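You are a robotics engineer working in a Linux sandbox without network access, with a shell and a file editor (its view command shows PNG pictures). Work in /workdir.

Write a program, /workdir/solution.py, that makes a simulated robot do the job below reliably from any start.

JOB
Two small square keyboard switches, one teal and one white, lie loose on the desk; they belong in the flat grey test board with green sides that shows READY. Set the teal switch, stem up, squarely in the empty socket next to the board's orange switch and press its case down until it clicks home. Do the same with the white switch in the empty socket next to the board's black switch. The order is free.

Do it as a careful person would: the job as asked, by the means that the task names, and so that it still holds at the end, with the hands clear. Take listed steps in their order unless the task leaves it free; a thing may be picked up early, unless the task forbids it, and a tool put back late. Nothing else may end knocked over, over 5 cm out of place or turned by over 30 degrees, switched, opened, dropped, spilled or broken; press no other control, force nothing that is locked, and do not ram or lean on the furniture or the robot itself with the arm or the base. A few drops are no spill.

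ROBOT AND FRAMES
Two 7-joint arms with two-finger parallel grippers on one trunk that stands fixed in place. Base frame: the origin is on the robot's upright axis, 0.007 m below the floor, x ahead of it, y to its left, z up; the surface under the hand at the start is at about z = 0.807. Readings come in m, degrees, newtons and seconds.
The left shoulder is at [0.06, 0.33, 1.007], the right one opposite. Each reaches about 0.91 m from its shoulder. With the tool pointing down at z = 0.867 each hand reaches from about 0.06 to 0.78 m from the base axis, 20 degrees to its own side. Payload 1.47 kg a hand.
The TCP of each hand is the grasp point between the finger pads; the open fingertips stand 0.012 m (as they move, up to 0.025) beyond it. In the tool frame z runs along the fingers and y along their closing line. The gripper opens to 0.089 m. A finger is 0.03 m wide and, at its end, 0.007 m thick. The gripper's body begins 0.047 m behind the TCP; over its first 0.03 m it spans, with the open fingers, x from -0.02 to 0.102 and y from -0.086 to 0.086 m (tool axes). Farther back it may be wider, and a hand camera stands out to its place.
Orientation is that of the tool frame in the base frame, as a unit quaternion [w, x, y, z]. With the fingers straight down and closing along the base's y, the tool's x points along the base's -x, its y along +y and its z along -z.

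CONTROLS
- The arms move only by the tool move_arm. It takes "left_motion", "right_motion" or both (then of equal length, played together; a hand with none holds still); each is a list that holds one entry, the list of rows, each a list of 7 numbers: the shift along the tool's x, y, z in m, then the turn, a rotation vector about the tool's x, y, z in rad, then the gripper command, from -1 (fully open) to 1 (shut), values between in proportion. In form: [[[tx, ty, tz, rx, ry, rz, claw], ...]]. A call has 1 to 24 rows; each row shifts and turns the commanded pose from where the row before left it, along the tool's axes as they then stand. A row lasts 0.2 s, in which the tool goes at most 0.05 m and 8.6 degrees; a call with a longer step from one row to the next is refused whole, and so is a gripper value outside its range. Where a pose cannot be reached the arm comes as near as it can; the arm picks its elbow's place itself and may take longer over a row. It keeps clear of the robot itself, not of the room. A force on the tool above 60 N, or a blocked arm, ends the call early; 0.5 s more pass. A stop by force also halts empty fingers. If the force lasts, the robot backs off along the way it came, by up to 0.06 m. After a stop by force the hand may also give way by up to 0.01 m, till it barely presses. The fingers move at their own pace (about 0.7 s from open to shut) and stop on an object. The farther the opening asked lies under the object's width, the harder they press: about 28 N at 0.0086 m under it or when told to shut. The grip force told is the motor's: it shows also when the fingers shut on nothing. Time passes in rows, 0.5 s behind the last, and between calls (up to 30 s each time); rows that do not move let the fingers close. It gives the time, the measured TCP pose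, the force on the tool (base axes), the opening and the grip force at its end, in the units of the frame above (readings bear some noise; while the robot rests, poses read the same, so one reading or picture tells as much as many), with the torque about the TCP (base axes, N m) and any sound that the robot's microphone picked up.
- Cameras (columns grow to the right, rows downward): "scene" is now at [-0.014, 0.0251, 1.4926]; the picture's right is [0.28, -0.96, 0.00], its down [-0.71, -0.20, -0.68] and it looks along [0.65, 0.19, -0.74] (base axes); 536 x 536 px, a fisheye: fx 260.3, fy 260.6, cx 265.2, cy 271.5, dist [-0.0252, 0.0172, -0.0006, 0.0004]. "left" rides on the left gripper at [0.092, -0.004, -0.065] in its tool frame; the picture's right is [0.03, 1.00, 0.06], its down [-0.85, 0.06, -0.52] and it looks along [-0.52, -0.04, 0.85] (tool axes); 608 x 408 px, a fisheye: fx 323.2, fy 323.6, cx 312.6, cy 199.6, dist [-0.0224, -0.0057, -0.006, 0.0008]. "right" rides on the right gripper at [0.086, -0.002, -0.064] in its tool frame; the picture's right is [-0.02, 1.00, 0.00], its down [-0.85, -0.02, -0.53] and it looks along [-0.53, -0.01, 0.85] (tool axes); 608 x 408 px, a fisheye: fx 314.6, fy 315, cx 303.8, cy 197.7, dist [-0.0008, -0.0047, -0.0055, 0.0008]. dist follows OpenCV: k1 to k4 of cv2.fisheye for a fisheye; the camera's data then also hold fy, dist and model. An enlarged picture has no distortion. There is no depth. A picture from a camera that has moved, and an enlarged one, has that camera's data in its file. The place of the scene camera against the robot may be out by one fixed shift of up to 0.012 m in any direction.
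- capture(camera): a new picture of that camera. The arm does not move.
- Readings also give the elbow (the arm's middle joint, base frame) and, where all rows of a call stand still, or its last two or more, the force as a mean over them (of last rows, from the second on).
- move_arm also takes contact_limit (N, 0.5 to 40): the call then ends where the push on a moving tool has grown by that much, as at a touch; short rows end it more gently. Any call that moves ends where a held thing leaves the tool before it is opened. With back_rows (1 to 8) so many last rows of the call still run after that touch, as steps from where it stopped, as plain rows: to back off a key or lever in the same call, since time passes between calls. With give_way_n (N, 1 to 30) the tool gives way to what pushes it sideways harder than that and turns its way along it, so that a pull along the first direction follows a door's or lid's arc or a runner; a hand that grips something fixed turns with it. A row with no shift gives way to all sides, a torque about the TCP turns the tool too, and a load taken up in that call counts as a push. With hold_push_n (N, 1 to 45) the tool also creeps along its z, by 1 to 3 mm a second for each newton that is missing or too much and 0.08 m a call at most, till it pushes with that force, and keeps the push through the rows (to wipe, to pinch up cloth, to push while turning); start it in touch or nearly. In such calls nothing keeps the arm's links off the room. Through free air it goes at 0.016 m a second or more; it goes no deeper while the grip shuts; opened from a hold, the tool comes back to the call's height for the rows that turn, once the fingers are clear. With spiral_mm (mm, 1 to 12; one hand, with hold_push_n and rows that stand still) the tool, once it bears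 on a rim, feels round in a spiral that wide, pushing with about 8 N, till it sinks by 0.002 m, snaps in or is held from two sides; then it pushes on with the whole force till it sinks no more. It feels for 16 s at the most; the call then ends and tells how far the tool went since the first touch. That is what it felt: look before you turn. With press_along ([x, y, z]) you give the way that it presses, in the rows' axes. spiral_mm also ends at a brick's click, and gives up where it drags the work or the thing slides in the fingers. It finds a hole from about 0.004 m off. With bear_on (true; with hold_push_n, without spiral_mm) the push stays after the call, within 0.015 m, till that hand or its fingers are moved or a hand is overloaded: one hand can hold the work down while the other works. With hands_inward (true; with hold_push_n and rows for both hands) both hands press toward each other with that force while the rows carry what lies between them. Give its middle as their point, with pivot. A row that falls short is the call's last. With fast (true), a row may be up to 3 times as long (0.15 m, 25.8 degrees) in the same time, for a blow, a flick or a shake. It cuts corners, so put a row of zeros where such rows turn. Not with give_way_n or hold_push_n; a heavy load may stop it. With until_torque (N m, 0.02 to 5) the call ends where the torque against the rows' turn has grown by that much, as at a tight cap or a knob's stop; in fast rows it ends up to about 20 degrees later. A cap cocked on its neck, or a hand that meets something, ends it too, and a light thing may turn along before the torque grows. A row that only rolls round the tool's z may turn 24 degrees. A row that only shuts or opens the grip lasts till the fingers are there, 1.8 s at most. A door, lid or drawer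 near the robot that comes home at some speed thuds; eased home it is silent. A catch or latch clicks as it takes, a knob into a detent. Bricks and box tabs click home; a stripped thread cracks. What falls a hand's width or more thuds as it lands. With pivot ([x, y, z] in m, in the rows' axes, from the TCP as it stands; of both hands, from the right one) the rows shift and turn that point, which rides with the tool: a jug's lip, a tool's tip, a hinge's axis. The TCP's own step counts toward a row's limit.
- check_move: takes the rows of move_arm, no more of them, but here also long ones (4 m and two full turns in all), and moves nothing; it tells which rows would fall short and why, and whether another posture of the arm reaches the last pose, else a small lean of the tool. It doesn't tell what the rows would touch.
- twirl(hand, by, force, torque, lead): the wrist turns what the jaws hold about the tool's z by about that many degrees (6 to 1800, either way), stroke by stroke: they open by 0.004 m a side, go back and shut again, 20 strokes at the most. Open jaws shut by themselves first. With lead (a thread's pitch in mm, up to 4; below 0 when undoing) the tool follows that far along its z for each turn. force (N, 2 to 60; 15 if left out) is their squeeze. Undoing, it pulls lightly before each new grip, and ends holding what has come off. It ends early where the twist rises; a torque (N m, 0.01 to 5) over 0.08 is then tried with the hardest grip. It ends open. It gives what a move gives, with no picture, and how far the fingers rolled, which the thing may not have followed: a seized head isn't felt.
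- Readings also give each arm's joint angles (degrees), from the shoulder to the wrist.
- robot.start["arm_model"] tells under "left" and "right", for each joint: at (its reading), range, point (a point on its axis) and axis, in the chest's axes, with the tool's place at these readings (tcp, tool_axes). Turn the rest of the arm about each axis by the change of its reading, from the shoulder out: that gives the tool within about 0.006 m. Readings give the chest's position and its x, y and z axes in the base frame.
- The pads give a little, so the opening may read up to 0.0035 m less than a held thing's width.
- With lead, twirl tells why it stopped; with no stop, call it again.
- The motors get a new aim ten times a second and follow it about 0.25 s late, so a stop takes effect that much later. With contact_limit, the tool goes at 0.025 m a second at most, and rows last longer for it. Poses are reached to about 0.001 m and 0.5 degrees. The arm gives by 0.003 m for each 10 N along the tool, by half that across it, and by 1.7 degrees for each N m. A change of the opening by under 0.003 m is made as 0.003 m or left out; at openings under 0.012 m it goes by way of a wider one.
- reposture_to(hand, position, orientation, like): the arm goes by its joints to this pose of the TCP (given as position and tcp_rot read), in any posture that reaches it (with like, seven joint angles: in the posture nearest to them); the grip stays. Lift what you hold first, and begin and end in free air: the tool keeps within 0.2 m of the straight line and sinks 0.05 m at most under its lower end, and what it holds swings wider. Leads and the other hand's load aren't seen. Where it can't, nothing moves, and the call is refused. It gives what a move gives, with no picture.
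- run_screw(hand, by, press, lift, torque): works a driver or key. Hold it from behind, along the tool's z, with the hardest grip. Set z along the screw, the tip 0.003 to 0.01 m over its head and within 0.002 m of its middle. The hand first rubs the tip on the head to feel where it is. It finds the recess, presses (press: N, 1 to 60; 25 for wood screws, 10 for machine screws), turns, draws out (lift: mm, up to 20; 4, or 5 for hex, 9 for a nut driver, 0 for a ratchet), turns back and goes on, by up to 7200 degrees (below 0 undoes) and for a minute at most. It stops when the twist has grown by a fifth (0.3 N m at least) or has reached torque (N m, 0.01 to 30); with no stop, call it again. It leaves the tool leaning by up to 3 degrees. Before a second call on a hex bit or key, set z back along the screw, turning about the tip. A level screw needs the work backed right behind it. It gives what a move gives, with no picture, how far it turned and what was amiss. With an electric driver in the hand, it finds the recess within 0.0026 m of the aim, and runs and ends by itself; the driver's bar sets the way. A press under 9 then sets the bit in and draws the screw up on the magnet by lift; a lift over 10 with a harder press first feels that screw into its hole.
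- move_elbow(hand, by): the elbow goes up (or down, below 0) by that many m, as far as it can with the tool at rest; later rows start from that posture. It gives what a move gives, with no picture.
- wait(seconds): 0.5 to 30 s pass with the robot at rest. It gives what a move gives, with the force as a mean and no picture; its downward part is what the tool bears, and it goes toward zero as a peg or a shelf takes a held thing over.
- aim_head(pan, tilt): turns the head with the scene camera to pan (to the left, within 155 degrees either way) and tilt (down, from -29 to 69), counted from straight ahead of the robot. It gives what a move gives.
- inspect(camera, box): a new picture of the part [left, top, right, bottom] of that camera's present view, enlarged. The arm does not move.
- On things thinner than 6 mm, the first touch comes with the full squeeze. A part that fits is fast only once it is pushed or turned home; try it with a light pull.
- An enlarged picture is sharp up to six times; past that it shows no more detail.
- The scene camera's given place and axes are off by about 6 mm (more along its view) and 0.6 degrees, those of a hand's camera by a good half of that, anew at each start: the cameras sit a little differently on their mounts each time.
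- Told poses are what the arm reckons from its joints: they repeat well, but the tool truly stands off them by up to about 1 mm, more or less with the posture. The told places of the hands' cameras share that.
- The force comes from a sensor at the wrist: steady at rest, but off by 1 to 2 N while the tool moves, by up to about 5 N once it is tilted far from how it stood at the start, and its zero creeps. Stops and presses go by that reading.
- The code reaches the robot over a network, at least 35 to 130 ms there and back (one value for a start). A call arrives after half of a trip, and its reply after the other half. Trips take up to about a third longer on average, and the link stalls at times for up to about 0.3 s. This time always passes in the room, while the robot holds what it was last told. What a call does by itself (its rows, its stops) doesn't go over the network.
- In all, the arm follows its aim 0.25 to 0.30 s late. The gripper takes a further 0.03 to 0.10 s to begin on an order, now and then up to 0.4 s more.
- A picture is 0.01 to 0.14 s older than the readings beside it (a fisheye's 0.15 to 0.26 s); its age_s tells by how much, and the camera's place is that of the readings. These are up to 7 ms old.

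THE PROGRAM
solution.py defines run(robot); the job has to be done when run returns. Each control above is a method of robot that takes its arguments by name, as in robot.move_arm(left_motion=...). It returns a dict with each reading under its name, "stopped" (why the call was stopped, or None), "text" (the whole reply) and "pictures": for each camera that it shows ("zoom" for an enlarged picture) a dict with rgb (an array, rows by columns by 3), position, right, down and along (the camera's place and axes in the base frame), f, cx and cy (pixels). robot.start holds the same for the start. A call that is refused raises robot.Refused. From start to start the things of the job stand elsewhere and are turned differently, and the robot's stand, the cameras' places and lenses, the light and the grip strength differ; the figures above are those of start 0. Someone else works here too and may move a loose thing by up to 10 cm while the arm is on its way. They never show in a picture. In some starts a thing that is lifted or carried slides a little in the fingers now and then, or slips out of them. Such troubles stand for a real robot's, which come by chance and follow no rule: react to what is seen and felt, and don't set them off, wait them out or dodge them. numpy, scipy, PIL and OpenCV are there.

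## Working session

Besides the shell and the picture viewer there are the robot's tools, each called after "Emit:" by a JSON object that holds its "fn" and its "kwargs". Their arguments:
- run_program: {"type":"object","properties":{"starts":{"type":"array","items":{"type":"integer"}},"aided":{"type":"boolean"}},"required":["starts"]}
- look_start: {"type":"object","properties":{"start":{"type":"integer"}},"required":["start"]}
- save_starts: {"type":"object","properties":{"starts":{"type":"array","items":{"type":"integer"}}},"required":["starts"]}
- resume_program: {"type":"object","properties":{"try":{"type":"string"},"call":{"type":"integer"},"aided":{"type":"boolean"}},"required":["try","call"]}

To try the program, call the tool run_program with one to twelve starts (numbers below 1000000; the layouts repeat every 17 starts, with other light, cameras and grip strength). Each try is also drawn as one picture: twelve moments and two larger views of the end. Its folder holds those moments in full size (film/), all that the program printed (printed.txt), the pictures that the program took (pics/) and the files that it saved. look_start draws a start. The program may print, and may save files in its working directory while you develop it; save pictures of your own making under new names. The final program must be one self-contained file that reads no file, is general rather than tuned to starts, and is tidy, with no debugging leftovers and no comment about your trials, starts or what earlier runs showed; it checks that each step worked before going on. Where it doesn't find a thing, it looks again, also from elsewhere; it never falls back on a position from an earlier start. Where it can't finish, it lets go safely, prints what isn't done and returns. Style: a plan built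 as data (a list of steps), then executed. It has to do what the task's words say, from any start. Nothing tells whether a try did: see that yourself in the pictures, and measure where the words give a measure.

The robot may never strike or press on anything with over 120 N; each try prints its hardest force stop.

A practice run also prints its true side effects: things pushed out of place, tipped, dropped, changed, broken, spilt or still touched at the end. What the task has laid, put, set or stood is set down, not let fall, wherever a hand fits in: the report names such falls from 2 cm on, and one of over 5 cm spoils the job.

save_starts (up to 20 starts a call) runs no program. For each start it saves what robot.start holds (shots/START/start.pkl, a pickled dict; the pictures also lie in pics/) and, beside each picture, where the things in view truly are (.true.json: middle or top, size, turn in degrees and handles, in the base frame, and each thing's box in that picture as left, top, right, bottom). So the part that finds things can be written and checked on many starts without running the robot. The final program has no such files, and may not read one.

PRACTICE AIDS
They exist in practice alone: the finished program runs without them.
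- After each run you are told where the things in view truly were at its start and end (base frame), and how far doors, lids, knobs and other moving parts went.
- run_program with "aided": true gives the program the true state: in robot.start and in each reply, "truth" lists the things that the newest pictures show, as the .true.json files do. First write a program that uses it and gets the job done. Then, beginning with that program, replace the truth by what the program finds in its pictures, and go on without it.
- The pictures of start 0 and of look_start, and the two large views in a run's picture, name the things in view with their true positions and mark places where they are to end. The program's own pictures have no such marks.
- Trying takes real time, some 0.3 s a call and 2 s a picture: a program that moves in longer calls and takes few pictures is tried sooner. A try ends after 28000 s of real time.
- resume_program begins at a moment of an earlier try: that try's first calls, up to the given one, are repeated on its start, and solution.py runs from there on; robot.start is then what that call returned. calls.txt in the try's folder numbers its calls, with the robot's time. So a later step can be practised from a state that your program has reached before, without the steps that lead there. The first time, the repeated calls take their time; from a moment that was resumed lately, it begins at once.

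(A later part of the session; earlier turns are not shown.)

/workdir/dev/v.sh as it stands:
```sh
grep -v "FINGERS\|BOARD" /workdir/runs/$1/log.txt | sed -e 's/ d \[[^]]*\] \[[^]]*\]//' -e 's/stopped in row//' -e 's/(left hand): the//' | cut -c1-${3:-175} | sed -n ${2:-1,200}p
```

Emit:
{"fn": "run_program", "kwargs": {"starts": [13,14], "aided": true}}

```text
start 13: the program ran to its end; ended at 205 s after 119 calls; force stops 0; side effects: none; picture: runs/023_start13/film.png
truly, at the start (base frame, m): hot-swap board middle [0.546, -0.118, 0.81], turned 55.0 degrees; hot-swap switch middle [0.522, -0.126, 0.825], turned 55.0 degrees; computer glass door middle [0.739, -0.45, 0.925], turned to 0.0 degrees (shut 0.0, open 100.0); hot-swap switch middle [0.545, -0.093, 0.825], turned 55.0 degrees; hot-swap board test button middle [0.6, -0.083, 0.822], slid to -0.0 (shut 0.0, open 0.002); desk standing height button middle [0.469, -0.201, 0.737], slid to -0.0 (shut 0.0, open 0.002); desk sitting height button middle [0.468, -0.172, 0.737], slid to -0.0 (shut 0.0, open 0.002); desk down button middle [0.467, -0.143, 0.737], slid to -0.0 (shut 0.0, open 0.002); desk up button middle [0.466, -0.114, 0.737], slid to -0.0 (shut 0.0, open 0.002); hot-swap switch middle [0.626, 0.092, 0.808], turned -88.0 degrees; computer power button middle [0.745, -0.592, 1.06], slid to -0.0 (shut 0.0, open 0.002); hot-swap switch middle [0.742, 0.097, 0.808], turned -84.0 degrees
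truly, at the end (base frame, m): hot-swap board middle [0.547, -0.118, 0.81], turned 56.0 degrees; hot-swap switch middle [0.501, -0.16, 0.825], turned -35.0 degrees; hot-swap switch middle [0.523, -0.126, 0.825], turned 56.0 degrees; desk sitting height button middle [0.468, -0.172, 0.737], slid to -0.0 (shut 0.0, open 0.002); desk down button middle [0.467, -0.143, 0.737], slid to -0.0 (shut 0.0, open 0.002); hot-swap switch middle [0.546, -0.093, 0.825], turned 56.0 degrees; desk up button middle [0.466, -0.114, 0.737], slid to -0.0 (shut 0.0, open 0.002)
truly, parts that move: computer glass door turns from 0 (shut) to 100 (open) degrees: 0 at the start, 0 to 0 on the way, 0 at the end; hot-swap board test button slides from 0 (shut) to 2 (open) mm: -0 at the start, -0 to -0 on the way, -0 at the end; desk standing height button slides from 0 (shut) to 2 (open) mm: -0 at the start, -0 to -0 on the way, -0 at the end; desk sitting height button slides from 0 (shut) to 2 (open) mm: -0 at the start, -0 to -0 on the way, -0 at the end; desk down button slides from 0 (shut) to 2 (open) mm: -0 at the start, -0 to -0 on the way, -0 at the end; desk up button slides from 0 (shut) to 2 (open) mm: -0 at the start, -0 to -0 on the way, -0 at the end; computer power button slides from 0 (shut) to 2 (open) mm: -0 at the start, -0 to -0 on the way, -0 at the end; mouse scroll wheel turns from 0 (shut) to 360 (open) degrees: 0 at the start, 0 to 0 on the way, 0 at the end
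Done: seating the teal switch next to the orange one.
Done: seating the white switch next to the black one.
time 204.5 fits 37

start 14: the program ran to its end; ended at 204 s after 118 calls; force stops 0; side effects: none; picture: runs/023_start14/film.png
truly, at the start (base frame, m): hot-swap board middle [0.622, -0.092, 0.817], turned 74.0 degrees; hot-swap switch middle [0.602, -0.107, 0.832], turned 74.0 degrees; hot-swap switch middle [0.613, -0.069, 0.832], turned 74.0 degrees; desk standing height button middle [0.397, -0.164, 0.744], slid to -0.0 (shut 0.0, open 0.002); desk sitting height button middle [0.4, -0.135, 0.744], slid to -0.0 (shut 0.0, open 0.002); desk down button middle [0.402, -0.107, 0.744], slid to -0.0 (shut 0.0, open 0.002); computer glass door middle [0.636, -0.444, 0.932], turned to 0.0 degrees (shut 0.0, open 100.0); desk up button middle [0.405, -0.078, 0.744], slid to -0.0 (shut 0.0, open 0.002); hot-swap switch middle [0.606, 0.109, 0.815], turned -98.0 degrees; hot-swap board test button middle [0.663, -0.042, 0.829], slid to -0.0 (shut 0.0, open 0.002); hot-swap switch middle [0.7, 0.09, 0.815], turned -96.0 degrees; mouse middle [0.77, 0.318, 0.83], turned -107.0 degrees
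truly, at the end (base frame, m): hot-swap board middle [0.622, -0.093, 0.817], turned 74.0 degrees; computer glass door middle [0.636, -0.444, 0.932], turned to 0.0 degrees (shut 0.0, open 100.0); desk down button middle [0.402, -0.107, 0.744], slid to -0.0 (shut 0.0, open 0.002); hot-swap switch middle [0.591, -0.146, 0.832], turned -105.0 degrees
truly, parts that move: desk standing height button slides from 0 (shut) to 2 (open) mm: -0 at the start, -0 to -0 on the way, -0 at the end; desk sitting height button slides from 0 (shut) to 2 (open) mm: -0 at the start, -0 to -0 on the way, -0 at the end; desk down button slides from 0 (shut) to 2 (open) mm: -0 at the start, -0 to -0 on the way, -0 at the end; computer glass door turns from 0 (shut) to 100 (open) degrees: 0 at the start, 0 to 0 on the way, 0 at the end; desk up button slides from 0 (shut) to 2 (open) mm: -0 at the start, -0 to -0 on the way, -0 at the end; hot-swap board test button slides from 0 (shut) to 2 (open) mm: -0 at the start, -0 to -0 on the way, -0 at the end; desk keyboard second control key slides from 0 (shut) to 4 (open) mm: -0 at the start, -0 to -0 on the way, -0 at the end; mouse scroll wheel turns from 0 (shut) to 360 (open) degrees: 0 at the start, 0 to 0 on the way, 0 at the end
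Done: seating the teal switch next to the orange one.
Done: seating the white switch next to the black one.
time 204.1 fits 37
```

```bash
cd /workdir && for r in 023_start13 023_start14; do sh dev/v.sh $r 1,1000 250 | sed -e 's/J \[[^]]*\]//' | cut -c1-130 | awk '/STEP press/{p=1} /STEP find the b|STEP take/{p=0} p||/SETBACK/' | grep -v " l 4 \| l 1 "; done
```

```text
STEP press the teal switch home
  fit22 SWITCH 0.84 at [ 500.  -158.5  817.4] yaw 55.2 tilt 0.4 err [-0.   0.4 -0.4] yaw 0.2 truetilt 0
  WAY left cost 60 effort 60 from [ 500.  -158.7  847.8] yaw 55 tilt 180 to [ 499.3 -158.6  850.1] yaw 55 tilt 180; switch tilt 0 
    53 l 2  118.5 [0.5003, -0.1589, 0.9103] F [-0.1, -0.5, 0.0] w 0.0339 0.0   
  fit24 SWITCH 0.88 at [ 500.  -158.5  817.1] yaw 55.2 tilt 0.3 err [ 0.   0.5 -0.7] yaw 0.2 truetilt 0
    61 l 11 CL 127.4 [0.5006, -0.1593, 0.8552] F [-0.2, -0.4, 0.7] w 0.008 0.1   8  force on the tool changed by as much as was as
    62 l 8  129.6 [0.5008, -0.1595, 0.8548] F [-2.5, 2.6, 12.2] w 0.0084 0.8   
    63 l 8  131.9 [0.5012, -0.1602, 0.8544] F [-4.5, 3.9, 19.6] w 0.0088 1.5   
    64 l 8  134.1 [0.5022, -0.1609, 0.8536] F [-4.4, 4.8, 26.6] w 0.0049 7.1   snap
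    65 l 8  135.4 [0.5007, -0.1591, 0.8539] F [0.5, -0.6, 0.5] w 0.008 0.1   4  held thing left the tool; the commanded pose is no
STEP release and check the teal switch
  fit25 SWITCH 0.85 at [ 501.  -159.6  816.4] yaw 55.1 tilt 0.4 err [-0.   0.4 -0.4] yaw 0.1 truetilt 0
STEP press the white switch home
  fit33 SWITCH 0.94 at [568.9 -60.  817.8] yaw 55.2 tilt 0.4 err [-0.2  0.9 -0. ] yaw 0.2 truetilt 0
  WAY left cost 61 effort 61 from [568.8 -60.2 848.2] yaw 55 tilt 180 to [568.7 -60.4 850.1] yaw 56 tilt 180; switch tilt 0 -> 0
  fit35 SWITCH 0.91 at [569.  -60.  817.5] yaw 55.1 tilt 0.4 err [-0.   0.9 -0.3] yaw 0.1 truetilt 0
    109 l 10 CL 186.1 [0.5695, -0.0603, 0.8552] F [-0.2, -0.5, 0.7] w 0.008 0.1   8  force on the tool changed by as much as was a
    110 l 8  188.4 [0.5698, -0.0608, 0.8547] F [-2.6, 1.3, 12.0] w 0.0084 0.6   
    111 l 8  190.6 [0.57, -0.0608, 0.8538] F [-5.3, 3.7, 19.4] w 0.0088 2.0   snap
    112 l 8  192.9 [0.5674, -0.0591, 0.8542] F [0.5, -0.6, 1.2] w 0.008 0.0   
STEP release and check the white switch
  fit36 SWITCH 0.88 at [567.7 -59.9 816.5] yaw 55.7 tilt 0.2 err [-0.3  0.  -0.3] yaw -0.3 truetilt 0
STEP press the teal switch home
  fit22 SWITCH 0.94 at [ 591.8 -145.9  825.4] yaw -16.4 tilt 0.2 err [0.8 0.1 0.6] yaw -0.4 truetilt 0
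  WAY left cost 203 effort 203 from [ 591.8 -145.9  857.6] yaw -16 tilt 172 to [ 591.4 -145.6  859.6] yaw -16 tilt 172; switch til
    52 l 3  116.3 [0.5913, -0.1459, 0.8977] F [-0.4, -0.1, 0.2] w 0.0339 0.0   
  fit24 SWITCH 0.90 at [ 592.2 -145.9  825. ] yaw -16.3 tilt 0.1 err [1.2 0.1 0.2] yaw -0.3 truetilt 0
    58 l 11 CL 123.1 [0.5921, -0.1466, 0.8637] F [-0.4, 0.2, 1.0] w 0.008 0.1   9  force on the tool changed by as much as was ask
    59 l 8  125.4 [0.5922, -0.1464, 0.8623] F [-3.0, 2.6, 11.7] w 0.0083 0.6   snap
    60 l 8  127.7 [0.5913, -0.1457, 0.8625] F [-0.4, 0.0, 0.9] w 0.008 0.1   
STEP release and check the teal switch
  fit25 SWITCH 0.81 at [ 591.8 -146.2  823.6] yaw -15.2 tilt 0.3 err [ 0.8 -0.2 -0.2] yaw -0.2 truetilt 0
STEP press the white switch home
  fit33 SWITCH 0.95 at [626.1 -31.1 824.8] yaw -16.6 tilt 0.3 err [ 1.1 -0.1  0. ] yaw 0.4 truetilt 0
  WAY left cost 83 effort 83 from [625.9 -31.1 855.2] yaw -17 tilt 180 to [625.6 -30.9 857.3] yaw -16 tilt 180; switch tilt 0 -> 0
    102 l 3  179.3 [0.6256, -0.031, 0.8952] F [-0.1, -0.6, 0.0] w 0.0339 0.0   
  fit35 SWITCH 0.93 at [625.9 -30.9 825.2] yaw -16.4 tilt 0.3 err [0.9 0.1 0.4] yaw 0.6 truetilt 0
    109 l 11 CL 187.3 [0.6259, -0.0309, 0.8626] F [-0.3, -0.2, 1.0] w 0.008 0.0   8  force on the tool changed by as much as was a
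    110 l 8  189.6 [0.6257, -0.0313, 0.8613] F [-4.1, 2.1, 12.0] w 0.008 0.1   snap
    111 l 8  191.9 [0.6247, -0.0304, 0.8614] F [-0.5, -0.1, 0.7] w 0.008 0.0   
STEP release and check the white switch
  fit36 SWITCH 0.79 at [626.  -30.8 824.2] yaw -16.6 tilt 0.4 err [0.9 0.2 0.4] yaw 0.4 truetilt 0
```

```bash
cd /workdir && cp dev/core.py solution.py
```

```text
(no output)
```

Emit:
{"fn": "run_program", "kwargs": {"starts": [102,103,104,105,106,107,108,109,110]}}

```text
start 102: the program ran to its end; ended at 111 s after 79 calls; force stops 0; side effects: none; picture: runs/024_start102/film.png
truly, at the start (base frame, m): hot-swap board middle [0.328, 0.012, 0.817], turned 129.0 degrees; mouse scroll wheel middle [0.563, 0.396, 0.837], turned to 0.0 degrees (shut 0.0, open 360.0); mouse middle [0.534, 0.405, 0.83], turned -95.0 degrees; desk keyboard second control key middle [0.507, 0.549, 0.836], slid to -0.0 (shut 0.0, open 0.004); desk keyboard second shift key middle [0.523, 0.566, 0.836], slid to -0.0 (shut 0.0, open 0.004); desk keyboard enter key middle [0.543, 0.565, 0.836], slid to -0.0 (shut 0.0, open 0.004); desk keyboard backslash key middle [0.563, 0.56, 0.836], slid to -0.0 (shut 0.0, open 0.004); desk keyboard menu key middle [0.503, 0.573, 0.836], slid to -0.0 (shut 0.0, open 0.004); monitor power button middle [0.769, 0.351, 1.018], slid to -0.0 (shut 0.0, open 0.002); desk keyboard backspace key middle [0.581, 0.568, 0.837], slid to -0.0 (shut 0.0, open 0.004); desk keyboard close-bracket key middle [0.559, 0.584, 0.836], slid to -0.0 (shut 0.0, open 0.004); desk keyboard function key middle [0.499, 0.596, 0.836], slid to -0.0 (shut 0.0, open 0.004); desk keyboard quote key middle [0.538, 0.595, 0.836], slid to -0.0 (shut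 0.0, open 0.004); desk keyboard slash key middle [0.518, 0.601, 0.836], slid to -0.0 (shut 0.0, open 0.004); hot-swap switch middle [0.33, -0.013, 0.831], turned 129.0 degrees; desk keyboard equals key middle [0.576, 0.596, 0.837], slid to -0.0 (shut 0.0, open 0.004)
truly, at the end (base frame, m): hot-swap board middle [0.33, 0.013, 0.817], turned 130.0 degrees; computer glass door middle [0.563, -0.368, 0.932], turned to 0.0 degrees (shut 0.0, open 100.0); computer power button middle [0.582, -0.509, 1.067], slid to -0.0 (shut 0.0, open 0.002); hot-swap board test button middle [0.31, 0.075, 0.829], slid to -0.0 (shut 0.0, open 0.002); mouse middle [0.534, 0.405, 0.83], turned -95.0 degrees; hot-swap switch middle [0.28, 0.049, 0.832], turned -50.0 degrees; mouse scroll wheel middle [0.563, 0.396, 0.837], turned to 0.0 degrees (shut 0.0, open 360.0); desk standing height button middle [0.271, -0.145, 0.744], slid to -0.0 (shut 0.0, open 0.002); hot-swap switch middle [0.357, -0.043, 0.832], turned -51.0 degrees; desk keyboard second control key middle [0.507, 0.549, 0.836], slid to -0.0 (shut 0.0, open 0.004); desk sitting height button middle [0.267, -0.116, 0.744], slid to -0.0 (shut 0.0, open 0.002); hot-swap switch middle [0.305, 0.019, 0.832], turned 130.0 degrees; hot-swap switch middle [0.331, -0.012, 0.832], turned 130.0 degrees; desk keyboard menu key middle [0.503, 0.573, 0.836], slid to -0.0 (shut 0.0, open 0.004); desk down button middle [0.264, -0.087, 0.744], slid to -0.0 (shut 0.0, open 0.002); desk keyboard second shift key middle [0.523, 0.566, 0.836], slid to -0.0 (shut 0.0, open 0.004)
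truly, parts that move: mouse scroll wheel turns from 0 (shut) to 360 (open) degrees: 0 at the start, 0 to 0 on the way, 0 at the end; desk keyboard second control key slides from 0 (shut) to 4 (open) mm: -0 at the start, -0 to -0 on the way, -0 at the end; desk keyboard second shift key slides from 0 (shut) to 4 (open) mm: -0 at the start, -0 to -0 on the way, -0 at the end; desk keyboard enter key slides from 0 (shut) to 4 (open) mm: -0 at the start, -0 to -0 on the way, -0 at the end; desk keyboard backslash key slides from 0 (shut) to 4 (open) mm: -0 at the start, -0 to -0 on the way, -0 at the end; desk keyboard menu key slides from 0 (shut) to 4 (open) mm: -0 at the start, -0 to -0 on the way, -0 at the end; monitor power button slides from 0 (shut) to 2 (open) mm: -0 at the start, -0 to -0 on the way, -0 at the end; desk keyboard backspace key slides from 0 (shut) to 4 (open) mm: -0 at the start, -0 to -0 on the way, -0 at the end
Done: seating the teal switch next to the orange one.
Done: seating the white switch next to the black one.

start 103: the program ran to its end; ended at 103 s after 81 calls; force stops 0; side effects: none; picture: runs/024_start103/film.png
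truly, at the start (base frame, m): hot-swap board middle [0.431, -0.06, 0.805], turned -71.0 degrees; hot-swap board test button middle [0.427, -0.125, 0.817], slid to -0.0 (shut 0.0, open 0.002); hot-swap switch middle [0.452, -0.074, 0.82], turned -71.0 degrees; hot-swap switch middle [0.439, -0.037, 0.82], turned -71.0 degrees; desk down button middle [0.376, -0.132, 0.732], slid to -0.0 (shut 0.0, open 0.002); desk sitting height button middle [0.378, -0.161, 0.732], slid to -0.0 (shut 0.0, open 0.002); desk up button middle [0.373, -0.104, 0.732], slid to -0.0 (shut 0.0, open 0.002); desk standing height button middle [0.381, -0.19, 0.732], slid to -0.0 (shut 0.0, open 0.002); hot-swap switch middle [0.526, 0.12, 0.803], turned -90.0 degrees; computer glass door middle [0.666, -0.422, 0.92], turned to 0.0 degrees (shut 0.0, open 100.0); hot-swap switch middle [0.636, 0.139, 0.803], turned -82.0 degrees; mouse middle [0.661, 0.351, 0.818], turned -97.0 degrees; desk keyboard second control key middle [0.638, 0.496, 0.825], slid to -0.0 (shut 0.0, open 0.004)
truly, at the end (base frame, m): hot-swap board middle [0.432, -0.061, 0.805], turned -72.0 degrees; hot-swap board test button middle [0.427, -0.126, 0.817], slid to -0.0 (shut 0.0, open 0.002); hot-swap switch middle [0.465, -0.113, 0.82], turned -72.0 degrees; desk standing height button middle [0.381, -0.19, 0.732], slid to -0.0 (shut 0.0, open 0.002); desk sitting height button middle [0.378, -0.161, 0.732], slid to -0.0 (shut 0.0, open 0.002); hot-swap switch middle [0.452, -0.075, 0.82], turned -72.0 degrees; desk down button middle [0.376, -0.132, 0.732], slid to -0.0 (shut 0.0, open 0.002); hot-swap switch middle [0.44, -0.037, 0.82], turned -72.0 degrees; desk up button middle [0.373, -0.104, 0.732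], slid to -0.0 (shut 0.0, open 0.002); computer glass door middle [0.666, -0.422, 0.92], turned to 0.0 degrees (shut 0.0, open 100.0); hot-swap switch middle [0.427, 0.001, 0.82], turned -71.0 degrees
truly, parts that move: hot-swap board test button slides from 0 (shut) to 2 (open) mm: -0 at the start, -0 to -0 on the way, -0 at the end; desk down button slides from 0 (shut) to 2 (open) mm: -0 at the start, -0 to -0 on the way, -0 at the end; desk sitting height button slides from 0 (shut) to 2 (open) mm: -0 at the start, -0 to -0 on the way, -0 at the end; desk up button slides from 0 (shut) to 2 (open) mm: -0 at the start, -0 to -0 on the way, -0 at the end; desk standing height button slides from 0 (shut) to 2 (open) mm: -0 at the start, -0 to -0 on the way, -0 at the end; computer glass door turns from 0 (shut) to 100 (open) degrees: 0 at the start, 0 to 0 on the way, 0 at the end; desk keyboard second control key slides from 0 (shut) to 4 (open) mm: -0 at the start, -0 to -0 on the way, -0 at the end; desk keyboard backslash key slides from 0 (shut) to 4 (open) mm: -0 at the start, -0 to -0 on the way, -0 at the end
Done: seating the teal switch next to the orange one.
Done: seating the white switch next to the black one.

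start 104: the program ran to its end; ended at 101 s after 81 calls; force stops 0; side effects: none; picture: runs/024_start104/film.png
truly, at the start (base frame, m): hot-swap board middle [0.321, 0.053, 0.801], turned -102.0 degrees; hot-swap switch middle [0.331, 0.03, 0.816], turned -102.0 degrees; hot-swap board test button middle [0.284, -0.001, 0.813], slid to -0.0 (shut 0.0, open 0.002); hot-swap switch middle [0.34, 0.069, 0.816], turned -102.0 degrees; hot-swap switch middle [0.428, 0.106, 0.799], turned -84.0 degrees; mouse middle [0.555, 0.349, 0.814], turned -97.0 degrees; hot-swap switch middle [0.533, 0.123, 0.799], turned -83.0 degrees; desk down button middle [0.27, -0.135, 0.728], slid to -0.0 (shut 0.0, open 0.002); desk keyboard second control key middle [0.531, 0.494, 0.821], slid to -0.0 (shut 0.0, open 0.004); desk keyboard menu key middle [0.528, 0.518, 0.821], slid to -0.0 (shut 0.0, open 0.004); desk keyboard second shift key middle [0.548, 0.511, 0.821], slid to -0.0 (shut 0.0, open 0.004); mini radio tuning dial middle [0.81, 0.187, 1.002], turned to 0.0 degrees (shut 0.0, open 270.0); desk keyboard enter key middle [0.568, 0.509, 0.82], slid to -0.0 (shut 0.0, open 0.004); desk keyboard backslash key middle [0.587, 0.504, 0.821], slid to -0.0 (shut 0.0, open 0.004); desk keyboard function key middle [0.525, 0.542, 0.821], slid to -0.0 (shut 0.0, open 0.004); mini radio power button middle [0.819, 0.177, 0.968], slid to -0.0 (shut 0.0, open 0.002)
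truly, at the end (base frame, m): hot-swap board middle [0.32, 0.055, 0.801], turned -101.0 degrees; computer glass door middle [0.561, -0.424, 0.916], turned to 0.0 degrees (shut 0.0, open 100.0); hot-swap switch middle [0.347, 0.11, 0.816], turned -101.0 degrees; hot-swap switch middle [0.339, 0.071, 0.816], turned -101.0 degrees; desk standing height button middle [0.276, -0.193, 0.728], slid to -0.0 (shut 0.0, open 0.002); mouse middle [0.555, 0.349, 0.814], turned -97.0 degrees; desk sitting height button middle [0.273, -0.164, 0.728], slid to -0.0 (shut 0.0, open 0.002); desk keyboard second control key middle [0.531, 0.494, 0.821], slid to -0.0 (shut 0.0, open 0.004); desk down button middle [0.27, -0.135, 0.728], slid to -0.0 (shut 0.0, open 0.002); hot-swap switch middle [0.331, 0.032, 0.816], turned -101.0 degrees; desk keyboard menu key middle [0.528, 0.518, 0.821], slid to -0.0 (shut 0.0, open 0.004); desk keyboard second shift key middle [0.548, 0.511, 0.821], slid to -0.0 (shut 0.0, open 0.004); desk keyboard function key middle [0.525, 0.542, 0.821], slid to -0.0 (shut 0.0, open 0.004); wrist rest middle [0.413, 0.611, 0.803], turned -83.0 degrees; desk up button middle [0.268, -0.106, 0.728], slid to -0.0 (shut 0.0, open 0.002); hot-swap switch middle [0.323, -0.007, 0.816], turned -102.0 degrees
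truly, parts that move: hot-swap board test button slides from 0 (shut) to 2 (open) mm: -0 at the start, -0 to -0 on the way, -0 at the end; desk down button slides from 0 (shut) to 2 (open) mm: -0 at the start, -0 to -0 on the way, -0 at the end; desk keyboard second control key slides from 0 (shut) to 4 (open) mm: -0 at the start, -0 to -0 on the way, -0 at the end; desk keyboard menu key slides from 0 (shut) to 4 (open) mm: -0 at the start, -0 to -0 on the way, -0 at the end; desk keyboard second shift key slides from 0 (shut) to 4 (open) mm: -0 at the start, -0 to -0 on the way, -0 at the end; mini radio tuning dial turns from 0 (shut) to 270 (open) degrees: 0 at the start, 0 to 0 on the way, 0 at the end; desk keyboard enter key slides from 0 (shut) to 4 (open) mm: -0 at the start, -0 to -0 on the way, -0 at the end; desk keyboard backslash key slides from 0 (shut) to 4 (open) mm: -0 at the start, -0 to -0 on the way, -0 at the end
Done: seating the teal switch next to the orange one.
Done: seating the white switch next to the black one.

start 105: the program ran to its end; ended at 157 s after 110 calls; force stops 0; side effects: none; picture: runs/024_start105/film.png
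truly, at the start (base frame, m): hot-swap board middle [0.486, -0.031, 0.806], turned 105.0 degrees; hot-swap switch middle [0.466, -0.015, 0.821], turned 105.0 degrees; hot-swap switch middle [0.476, -0.054, 0.821], turned 105.0 degrees; hot-swap board test button middle [0.494, 0.034, 0.818], slid to -0.0 (shut 0.0, open 0.002); hot-swap switch middle [0.44, 0.146, 0.805], turned -80.0 degrees; hot-swap switch middle [0.55, 0.163, 0.805], turned -88.0 degrees; desk up button middle [0.287, -0.066, 0.733], slid to -0.0 (shut 0.0, open 0.002); mouse middle [0.564, 0.395, 0.819], turned -95.0 degrees; desk down button middle [0.29, -0.095, 0.733], slid to -0.0 (shut 0.0, open 0.002); desk sitting height button middle [0.294, -0.124, 0.733], slid to -0.0 (shut 0.0, open 0.002); desk standing height button middle [0.297, -0.153, 0.733], slid to -0.0 (shut 0.0, open 0.002); computer glass door middle [0.588, -0.378, 0.922], turned to 0.0 degrees (shut 0.0, open 100.0); desk keyboard second control key middle [0.537, 0.54, 0.826], slid to -0.0 (shut 0.0, open 0.004); monitor power button middle [0.798, 0.341, 1.008], slid to -0.0 (shut 0.0, open 0.002); desk keyboard menu key middle [0.534, 0.563, 0.826], slid to -0.0 (shut 0.0, open 0.004); desk keyboard second shift key middle [0.554, 0.557, 0.826], slid to -0.0 (shut 0.0, open 0.004)
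truly, at the end (base frame, m): hot-swap board middle [0.486, -0.031, 0.807], turned 105.0 degrees; computer glass door middle [0.588, -0.378, 0.922], turned to 0.0 degrees (shut 0.0, open 100.0); computer power button middle [0.606, -0.518, 1.056], slid to -0.0 (shut 0.0, open 0.002); desk standing height button middle [0.297, -0.153, 0.734], slid to -0.0 (shut 0.0, open 0.002); mouse middle [0.564, 0.395, 0.819], turned -95.0 degrees; desk sitting height button middle [0.294, -0.124, 0.734], slid to -0.0 (shut 0.0, open 0.002); hot-swap switch middle [0.487, -0.093, 0.821], turned -75.0 degrees; desk down button middle [0.29, -0.095, 0.734], slid to -0.0 (shut 0.0, open 0.002); desk keyboard second control key middle [0.537, 0.54, 0.826], slid to -0.0 (shut 0.0, open 0.004); hot-swap switch middle [0.476, -0.054, 0.821], turned 105.0 degrees; desk keyboard menu key middle [0.534, 0.563, 0.826], slid to -0.0 (shut 0.0, open 0.004); desk up button middle [0.287, -0.066, 0.734], slid to -0.0 (shut 0.0, open 0.002); desk keyboard second shift key middle [0.554, 0.557, 0.826], slid to -0.0 (shut 0.0, open 0.004); hot-swap switch middle [0.456, 0.023, 0.821], turned -74.0 degrees; desk keyboard function key middle [0.53, 0.587, 0.826], slid to -0.0 (shut 0.0, open 0.004); wrist rest middle [0.417, 0.654, 0.808], turned -81.0 degrees
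truly, parts that move: hot-swap board test button slides from 0 (shut) to 2 (open) mm: -0 at the start, -0 to -0 on the way, -0 at the end; desk up button slides from 0 (shut) to 2 (open) mm: -0 at the start, -0 to -0 on the way, -0 at the end; desk down button slides from 0 (shut) to 2 (open) mm: -0 at the start, -0 to -0 on the way, -0 at the end; desk sitting height button slides from 0 (shut) to 2 (open) mm: -0 at the start, -0 to -0 on the way, -0 at the end; desk standing height button slides from 0 (shut) to 2 (open) mm: -0 at the start, -0 to -0 on the way, -0 at the end; computer glass door turns from 0 (shut) to 100 (open) degrees: 0 at the start, 0 to 0 on the way, 0 at the end; desk keyboard second control key slides from 0 (shut) to 4 (open) mm: -0 at the start, -0 to -0 on the way, -0 at the end; monitor power button slides from 0 (shut) to 2 (open) mm: -0 at the start, -0 to -0 on the way, -0 at the end
Could not set the teal switch in its socket: it slipped out of the fingers
Done: seating the teal switch next to the orange one.
Done: seating the white switch next to the black one.

start 106: the program ran to its end; ended at 102 s after 80 calls; force stops 0; side effects: none; picture: runs/024_start106/film.png
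truly, at the start (base frame, m): hot-swap board middle [0.432, -0.015, 0.817], turned 71.0 degrees; hot-swap switch middle [0.411, -0.029, 0.831], turned 71.0 degrees; hot-swap switch middle [0.424, 0.009, 0.831], turned 71.0 degrees; mouse middle [0.564, 0.4, 0.83], turned -96.0 degrees; hot-swap board test button middle [0.475, 0.034, 0.829], slid to -0.0 (shut 0.0, open 0.002); desk keyboard second control key middle [0.539, 0.545, 0.836], slid to -0.0 (shut 0.0, open 0.004); desk keyboard second shift key middle [0.556, 0.562, 0.836], slid to -0.0 (shut 0.0, open 0.004); desk keyboard menu key middle [0.536, 0.569, 0.836], slid to -0.0 (shut 0.0, open 0.004); desk keyboard enter key middle [0.575, 0.56, 0.836], slid to -0.0 (shut 0.0, open 0.004); desk keyboard backslash key middle [0.595, 0.555, 0.836], slid to -0.0 (shut 0.0, open 0.004); desk keyboard backspace key middle [0.613, 0.563, 0.837], slid to -0.0 (shut 0.0, open 0.004); desk keyboard function key middle [0.532, 0.592, 0.836], slid to -0.0 (shut 0.0, open 0.004); desk keyboard close-bracket key middle [0.592, 0.579, 0.836], slid to -0.0 (shut 0.0, open 0.004); desk keyboard quote key middle [0.571, 0.59, 0.836], slid to -0.0 (shut 0.0, open 0.004); desk keyboard slash key middle [0.551, 0.597, 0.836], slid to -0.0 (shut 0.0, open 0.004); desk keyboard open-bracket key middle [0.589, 0.598, 0.836], slid to -0.0 (shut 0.0, open 0.004)
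truly, at the end (base frame, m): hot-swap board middle [0.431, -0.013, 0.817], turned 71.0 degrees; computer glass door middle [0.579, -0.373, 0.932], turned to 0.0 degrees (shut 0.0, open 100.0); computer power button middle [0.596, -0.514, 1.067], slid to -0.0 (shut 0.0, open 0.002); hot-swap switch middle [0.397, -0.065, 0.832], turned -109.0 degrees; desk standing height button middle [0.291, -0.145, 0.744], slid to -0.0 (shut 0.0, open 0.002); mouse middle [0.564, 0.4, 0.83], turned -96.0 degrees; desk sitting height button middle [0.288, -0.116, 0.744], slid to -0.0 (shut 0.0, open 0.002); hot-swap switch middle [0.436, 0.049, 0.832], turned -109.0 degrees; desk down button middle [0.285, -0.087, 0.744], slid to -0.0 (shut 0.0, open 0.002); hot-swap switch middle [0.41, -0.027, 0.832], turned 71.0 degrees; desk keyboard second control key middle [0.539, 0.545, 0.836], slid to -0.0 (shut 0.0, open 0.004); desk keyboard menu key middle [0.536, 0.569, 0.836], slid to -0.0 (shut 0.0, open 0.004); hot-swap switch middle [0.423, 0.011, 0.832], turned 71.0 degrees; desk up button middle [0.282, -0.058, 0.744], slid to -0.0 (shut 0.0, open 0.002); hot-swap board test button middle [0.474, 0.036, 0.829], slid to -0.0 (shut 0.0, open 0.002); desk keyboard second shift key middle [0.556, 0.562, 0.836], slid to -0.0 (shut 0.0, open 0.004)
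truly, parts that move: hot-swap board test button slides from 0 (shut) to 2 (open) mm: -0 at the start, -0 to -0 on the way, -0 at the end; desk keyboard second control key slides from 0 (shut) to 4 (open) mm: -0 at the start, -0 to -0 on the way, -0 at the end; desk keyboard second shift key slides from 0 (shut) to 4 (open) mm: -0 at the start, -0 to -0 on the way, -0 at the end; desk keyboard menu key slides from 0 (shut) to 4 (open) mm: -0 at the start, -0 to -0 on the way, -0 at the end; desk keyboard enter key slides from 0 (shut) to 4 (open) mm: -0 at the start, -0 to -0 on the way, -0 at the end; desk keyboard backslash key slides from 0 (shut) to 4 (open) mm: -0 at the start, -0 to -0 on the way, -0 at the end; desk keyboard backspace key slides from 0 (shut) to 4 (open) mm: -0 at the start, -0 to -0 on the way, -0 at the end; desk keyboard function key slides from 0 (shut) to 4 (open) mm: -0 at the start, -0 to -0 on the way, -0 at the end
Done: seating the teal switch next to the orange one.
Done: seating the white switch next to the black one.

start 107: the program ran to its end; ended at 110 s after 83 calls; force stops 0; side effects: none; picture: runs/024_start107/film.png
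truly, at the start (base frame, m): hot-swap board middle [0.424, -0.042, 0.809], turned 34.0 degrees; hot-swap switch middle [0.399, -0.04, 0.823], turned 34.0 degrees; hot-swap switch middle [0.433, -0.018, 0.823], turned 34.0 degrees; hot-swap board test button middle [0.488, -0.03, 0.821], slid to -0.0 (shut 0.0, open 0.002); hot-swap switch middle [0.427, 0.133, 0.807], turned -79.0 degrees; hot-swap switch middle [0.536, 0.16, 0.807], turned -87.0 degrees; mouse middle [0.551, 0.382, 0.822], turned -95.0 degrees; desk keyboard second control key middle [0.524, 0.527, 0.828], slid to -0.0 (shut 0.0, open 0.004); desk keyboard menu key middle [0.521, 0.55, 0.828], slid to -0.0 (shut 0.0, open 0.004); monitor power button middle [0.786, 0.328, 1.01], slid to -0.0 (shut 0.0, open 0.002); desk keyboard second shift key middle [0.541, 0.544, 0.828], slid to -0.0 (shut 0.0, open 0.004); computer glass door middle [0.578, -0.391, 0.924], turned to 0.0 degrees (shut 0.0, open 100.0); desk keyboard enter key middle [0.56, 0.542, 0.828], slid to -0.0 (shut 0.0, open 0.004); desk keyboard backslash key middle [0.58, 0.538, 0.828], slid to -0.0 (shut 0.0, open 0.004); desk keyboard function key middle [0.517, 0.574, 0.828], slid to -0.0 (shut 0.0, open 0.004); desk keyboard slash key middle [0.535, 0.579, 0.828], slid to -0.0 (shut 0.0, open 0.004)
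truly, at the end (base frame, m): hot-swap board middle [0.425, -0.041, 0.809], turned 33.0 degrees; computer glass door middle [0.578, -0.391, 0.924], turned to 0.0 degrees (shut 0.0, open 100.0); mouse middle [0.551, 0.382, 0.822], turned -95.0 degrees; desk standing height button middle [0.287, -0.167, 0.736], slid to -0.0 (shut 0.0, open 0.002); hot-swap switch middle [0.366, -0.061, 0.824], turned -57.0 degrees; desk sitting height button middle [0.283, -0.138, 0.736], slid to -0.0 (shut 0.0, open 0.002); desk keyboard second control key middle [0.524, 0.527, 0.828], slid to -0.0 (shut 0.0, open 0.004); hot-swap switch middle [0.4, -0.039, 0.824], turned 33.0 degrees; desk down button middle [0.28, -0.109, 0.736], slid to -0.0 (shut 0.0, open 0.002); desk keyboard menu key middle [0.521, 0.55, 0.828], slid to -0.0 (shut 0.0, open 0.004); desk keyboard second shift key middle [0.541, 0.544, 0.828], slid to -0.0 (shut 0.0, open 0.004); desk keyboard function key middle [0.517, 0.574, 0.828], slid to -0.0 (shut 0.0, open 0.004); desk up button middle [0.276, -0.081, 0.736], slid to -0.0 (shut 0.0, open 0.002); wrist rest middle [0.403, 0.64, 0.811], turned -81.0 degrees; desk keyboard enter key middle [0.56, 0.542, 0.828], slid to -0.0 (shut 0.0, open 0.004); desk keyboard second alt key middle [0.513, 0.597, 0.828], slid to -0.0 (shut 0.0, open 0.004)
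truly, parts that move: hot-swap board test button slides from 0 (shut) to 2 (open) mm: -0 at the start, -0 to -0 on the way, -0 at the end; desk keyboard second control key slides from 0 (shut) to 4 (open) mm: -0 at the start, -0 to -0 on the way, -0 at the end; desk keyboard menu key slides from 0 (shut) to 4 (open) mm: -0 at the start, -0 to -0 on the way, -0 at the end; monitor power button slides from 0 (shut) to 2 (open) mm: -0 at the start, -0 to -0 on the way, -0 at the end; desk keyboard second shift key slides from 0 (shut) to 4 (open) mm: -0 at the start, -0 to -0 on the way, -0 at the end; computer glass door turns from 0 (shut) to 100 (open) degrees: 0 at the start, 0 to 0 on the way, 0 at the end; desk keyboard enter key slides from 0 (shut) to 4 (open) mm: -0 at the start, -0 to -0 on the way, -0 at the end; desk keyboard backslash key slides from 0 (shut) to 4 (open) mm: -0 at the start, -0 to -0 on the way, -0 at the end
Done: seating the teal switch next to the orange one.
Done: seating the white switch next to the black one.

start 108: the program ran to its end; ended at 107 s after 84 calls; force stops 0; side effects: none; picture: runs/024_start108/film.png
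truly, at the start (base frame, m): hot-swap board middle [0.382, -0.061, 0.811], turned -72.0 degrees; hot-swap switch middle [0.404, 0.127, 0.809], turned -85.0 degrees; hot-swap board test button middle [0.376, -0.125, 0.823], slid to -0.0 (shut 0.0, open 0.002); hot-swap switch middle [0.402, -0.075, 0.825], turned -72.0 degrees; hot-swap switch middle [0.39, -0.037, 0.825], turned -72.0 degrees; hot-swap switch middle [0.502, 0.142, 0.809], turned -84.0 degrees; mouse middle [0.54, 0.374, 0.824], turned -97.0 degrees; computer glass door middle [0.536, -0.4, 0.926], turned to 0.0 degrees (shut 0.0, open 100.0); desk keyboard second control key middle [0.519, 0.519, 0.83], slid to -0.0 (shut 0.0, open 0.004); monitor power button middle [0.773, 0.311, 1.012], slid to -0.0 (shut 0.0, open 0.002); desk keyboard menu key middle [0.516, 0.543, 0.83], slid to -0.0 (shut 0.0, open 0.004); desk keyboard second shift key middle [0.536, 0.535, 0.83], slid to -0.0 (shut 0.0, open 0.004); mini radio tuning dial middle [0.793, 0.208, 1.012], turned to 0.0 degrees (shut 0.0, open 270.0); desk keyboard enter key middle [0.556, 0.533, 0.83], slid to -0.0 (shut 0.0, open 0.004); desk keyboard backslash key middle [0.575, 0.528, 0.83], slid to -0.0 (shut 0.0, open 0.004); desk keyboard function key middle [0.513, 0.566, 0.83], slid to -0.0 (shut 0.0, open 0.004)
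truly, at the end (base frame, m): hot-swap board middle [0.383, -0.06, 0.811], turned -73.0 degrees; computer glass door middle [0.536, -0.4, 0.926], turned to 0.0 degrees (shut 0.0, open 100.0); hot-swap board test button middle [0.377, -0.125, 0.823], slid to -0.0 (shut 0.0, open 0.002); hot-swap switch middle [0.415, -0.113, 0.826], turned -73.0 degrees; mouse middle [0.54, 0.374, 0.824], turned -97.0 degrees; desk standing height button middle [0.254, -0.164, 0.738], slid to -0.0 (shut 0.0, open 0.002); hot-swap switch middle [0.404, -0.075, 0.826], turned -73.0 degrees; desk keyboard second control key middle [0.519, 0.519, 0.83], slid to -0.0 (shut 0.0, open 0.004); desk keyboard menu key middle [0.516, 0.543, 0.83], slid to -0.0 (shut 0.0, open 0.004); hot-swap switch middle [0.392, -0.037, 0.826], turned -73.0 degrees; desk down button middle [0.249, -0.106, 0.738], slid to -0.0 (shut 0.0, open 0.002); desk keyboard second shift key middle [0.536, 0.535, 0.83], slid to -0.0 (shut 0.0, open 0.004); desk keyboard function key middle [0.513, 0.566, 0.83], slid to -0.0 (shut 0.0, open 0.004); desk keyboard enter key middle [0.556, 0.533, 0.83], slid to -0.0 (shut 0.0, open 0.004); wrist rest middle [0.403, 0.637, 0.813], turned -83.0 degrees; desk up button middle [0.247, -0.078, 0.738], slid to -0.0 (shut 0.0, open 0.002)
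truly, parts that move: hot-swap board test button slides from 0 (shut) to 2 (open) mm: -0 at the start, -0 to -0 on the way, -0 at the end; computer glass door turns from 0 (shut) to 100 (open) degrees: 0 at the start, 0 to 0 on the way, 0 at the end; desk keyboard second control key slides from 0 (shut) to 4 (open) mm: -0 at the start, -0 to -0 on the way, -0 at the end; monitor power button slides from 0 (shut) to 2 (open) mm: -0 at the start, -0 to -0 on the way, -0 at the end; desk keyboard menu key slides from 0 (shut) to 4 (open) mm: -0 at the start, -0 to -0 on the way, -0 at the end; desk keyboard second shift key slides from 0 (shut) to 4 (open) mm: -0 at the start, -0 to -0 on the way, -0 at the end; mini radio tuning dial turns from 0 (shut) to 270 (open) degrees: 0 at the start, 0 to 0 on the way, 0 at the end; desk keyboard enter key slides from 0 (shut) to 4 (open) mm: -0 at the start, -0 to -0 on the way, -0 at the end
Done: seating the teal switch next to the orange one.
Done: seating the white switch next to the black one.

start 109: the program ran to its end; ended at 99 s after 77 calls; force stops 0; side effects: none; picture: runs/024_start109/film.png
truly, at the start (base frame, m): hot-swap board middle [0.448, -0.06, 0.816], turned -34.0 degrees; hot-swap switch middle [0.44, -0.037, 0.831], turned -34.0 degrees; hot-swap switch middle [0.473, -0.059, 0.831], turned -34.0 degrees; hot-swap board test button middle [0.484, -0.115, 0.828], slid to -0.0 (shut 0.0, open 0.002); hot-swap switch middle [0.429, 0.128, 0.814], turned -88.0 degrees; hot-swap switch middle [0.523, 0.137, 0.814], turned -83.0 degrees; mouse middle [0.552, 0.372, 0.829], turned -96.0 degrees; desk up button middle [0.269, -0.086, 0.743], slid to -0.0 (shut 0.0, open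 0.002); desk down button middle [0.272, -0.115, 0.743], slid to -0.0 (shut 0.0, open 0.002); desk sitting height button middle [0.275, -0.144, 0.743], slid to -0.0 (shut 0.0, open 0.002); desk standing height button middle [0.278, -0.173, 0.743], slid to -0.0 (shut 0.0, open 0.002); desk keyboard second control key middle [0.528, 0.516, 0.836], slid to -0.0 (shut 0.0, open 0.004); desk keyboard menu key middle [0.524, 0.54, 0.836], slid to -0.0 (shut 0.0, open 0.004); computer glass door middle [0.566, -0.402, 0.931], turned to 0.0 degrees (shut 0.0, open 100.0); desk keyboard second shift key middle [0.544, 0.533, 0.835], slid to -0.0 (shut 0.0, open 0.004); desk keyboard enter key middle [0.564, 0.531, 0.835], slid to -0.0 (shut 0.0, open 0.004)
truly, at the end (base frame, m): hot-swap board middle [0.449, -0.061, 0.816], turned -34.0 degrees; computer glass door middle [0.566, -0.402, 0.931], turned to 0.0 degrees (shut 0.0, open 100.0); desk standing height button middle [0.278, -0.173, 0.743], slid to -0.0 (shut 0.0, open 0.002); mouse middle [0.552, 0.372, 0.829], turned -96.0 degrees; desk sitting height button middle [0.275, -0.144, 0.743], slid to -0.0 (shut 0.0, open 0.002); hot-swap board test button middle [0.485, -0.115, 0.828], slid to -0.0 (shut 0.0, open 0.002); desk keyboard second control key middle [0.528, 0.516, 0.836], slid to -0.0 (shut 0.0, open 0.004); desk down button middle [0.272, -0.115, 0.743], slid to -0.0 (shut 0.0, open 0.002); desk keyboard menu key middle [0.524, 0.54, 0.836], slid to -0.0 (shut 0.0, open 0.004); desk keyboard second shift key middle [0.544, 0.533, 0.835], slid to -0.0 (shut 0.0, open 0.004); desk up button middle [0.269, -0.086, 0.743], slid to -0.0 (shut 0.0, open 0.002); desk keyboard function key middle [0.521, 0.564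, 0.836], slid to -0.0 (shut 0.0, open 0.004); hot-swap switch middle [0.474, -0.059, 0.831], turned -34.0 degrees; hot-swap switch middle [0.441, -0.037, 0.831], turned -34.0 degrees; hot-swap switch middle [0.508, -0.082, 0.831], turned -34.0 degrees; wrist rest middle [0.409, 0.632, 0.818], turned -82.0 degrees
truly, parts that move: hot-swap board test button slides from 0 (shut) to 2 (open) mm: -0 at the start, -0 to -0 on the way, -0 at the end; desk up button slides from 0 (shut) to 2 (open) mm: -0 at the start, -0 to -0 on the way, -0 at the end; desk down button slides from 0 (shut) to 2 (open) mm: -0 at the start, -0 to -0 on the way, -0 at the end; desk sitting height button slides from 0 (shut) to 2 (open) mm: -0 at the start, -0 to -0 on the way, -0 at the end; desk standing height button slides from 0 (shut) to 2 (open) mm: -0 at the start, -0 to -0 on the way, -0 at the end; desk keyboard second control key slides from 0 (shut) to 4 (open) mm: -0 at the start, -0 to -0 on the way, -0 at the end; desk keyboard menu key slides from 0 (shut) to 4 (open) mm: -0 at the start, -0 to -0 on the way, -0 at the end; computer glass door turns from 0 (shut) to 100 (open) degrees: 0 at the start, 0 to 0 on the way, 0 at the end
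Done: seating the teal switch next to the orange one.
Done: seating the white switch next to the black one.

start 110: the program ran to its end; ended at 114 s after 82 calls; force stops 0; side effects: none; picture: runs/024_start110/film.png
truly, at the start (base frame, m): hot-swap board middle [0.438, -0.143, 0.806], turned -16.0 degrees; hot-swap switch middle [0.462, -0.134, 0.821], turned -16.0 degrees; hot-swap switch middle [0.423, -0.124, 0.821], turned -16.0 degrees; hot-swap board test button middle [0.489, -0.184, 0.818], slid to -0.0 (shut 0.0, open 0.002); hot-swap switch middle [0.439, 0.128, 0.804], turned -90.0 degrees; hot-swap switch middle [0.532, 0.132, 0.804], turned -84.0 degrees; mouse middle [0.569, 0.37, 0.819], turned -97.0 degrees; mouse scroll wheel middle [0.597, 0.36, 0.826], turned to 0.0 degrees (shut 0.0, open 360.0); computer glass door middle [0.566, -0.403, 0.921], turned to 0.0 degrees (shut 0.0, open 100.0); desk keyboard second control key middle [0.547, 0.516, 0.826], slid to -0.0 (shut 0.0, open 0.004); monitor power button middle [0.801, 0.308, 1.008], slid to -0.0 (shut 0.0, open 0.002); desk keyboard menu key middle [0.544, 0.539, 0.826], slid to -0.0 (shut 0.0, open 0.004); desk keyboard second shift key middle [0.564, 0.532, 0.825], slid to -0.0 (shut 0.0, open 0.004); mini radio tuning dial middle [0.821, 0.205, 1.007], turned to 0.0 degrees (shut 0.0, open 270.0); desk keyboard enter key middle [0.583, 0.529, 0.825], slid to -0.0 (shut 0.0, open 0.004); desk keyboard backslash key middle [0.603, 0.525, 0.826], slid to -0.0 (shut 0.0, open 0.004)
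truly, at the end (base frame, m): hot-swap board middle [0.436, -0.139, 0.806], turned -15.0 degrees; computer glass door middle [0.566, -0.403, 0.921], turned to 0.0 degrees (shut 0.0, open 100.0); hot-swap switch middle [0.382, -0.108, 0.821], turned -106.0 degrees; hot-swap switch middle [0.421, -0.119, 0.821], turned -15.0 degrees; hot-swap board test button middle [0.488, -0.178, 0.818], slid to -0.0 (shut 0.0, open 0.002); hot-swap switch middle [0.459, -0.129, 0.821], turned -15.0 degrees; desk standing height button middle [0.283, -0.168, 0.733], slid to -0.0 (shut 0.0, open 0.002); hot-swap switch middle [0.498, -0.14, 0.821], turned -105.0 degrees; mouse middle [0.569, 0.37, 0.819], turned -97.0 degrees; desk sitting height button middle [0.281, -0.139, 0.733], slid to -0.0 (shut 0.0, open 0.002); desk down button middle [0.278, -0.111, 0.733], slid to -0.0 (shut 0.0, open 0.002); desk keyboard second control key middle [0.547, 0.516, 0.826], slid to -0.0 (shut 0.0, open 0.004); desk keyboard menu key middle [0.544, 0.539, 0.826], slid to -0.0 (shut 0.0, open 0.004); desk up button middle [0.276, -0.082, 0.733], slid to -0.0 (shut 0.0, open 0.002); desk keyboard second shift key middle [0.564, 0.532, 0.825], slid to -0.0 (shut 0.0, open 0.004); desk keyboard function key middle [0.541, 0.563, 0.826], slid to -0.0 (shut 0.0, open 0.004)
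truly, parts that move: hot-swap board test button slides from 0 (shut) to 2 (open) mm: -0 at the start, -0 to -0 on the way, -0 at the end; mouse scroll wheel turns from 0 (shut) to 360 (open) degrees: 0 at the start, 0 to 0 on the way, 0 at the end; computer glass door turns from 0 (shut) to 100 (open) degrees: 0 at the start, 0 to 0 on the way, 0 at the end; desk keyboard second control key slides from 0 (shut) to 4 (open) mm: -0 at the start, -0 to -0 on the way, -0 at the end; monitor power button slides from 0 (shut) to 2 (open) mm: -0 at the start, -0 to -0 on the way, -0 at the end; desk keyboard menu key slides from 0 (shut) to 4 (open) mm: -0 at the start, -0 to -0 on the way, -0 at the end; desk keyboard second shift key slides from 0 (shut) to 4 (open) mm: -0 at the start, -0 to -0 on the way, -0 at the end; mini radio tuning dial turns from 0 (shut) to 270 (open) degrees: 0 at the start, 0 to 0 on the way, 0 at the end
Done: seating the teal switch next to the orange one.
Done: seating the white switch next to the black one.
```

```bash
cd /workdir && ls runs/024_start105 runs/024_start105/film; ls runs/024_start105/pics | tail -8; tail -5 runs/024_start105/calls.txt | cut -c1-200
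```

```text
runs/024_start105:
calls.txt
film
film.png
pics
printed.txt
solution.py

runs/024_start105/film:
00_0s.png
01_13s.png
02_38s.png
03_49s.png
04_61s.png
05_74s.png
06_89s.png
07_102s.png
08_116s.png
09_130s.png
10_147s.png
11_157s.png
102_zoom.json
102_zoom.png
107_zoom.json
107_zoom.png
114_zoom.json
114_zoom.png
128_zoom.json
128_zoom.png
106 149.6 s wait
107 150.8 s wait
108 150.9 s inspect
109 152.5 s move_arm
110 156.7 s move_arm
```

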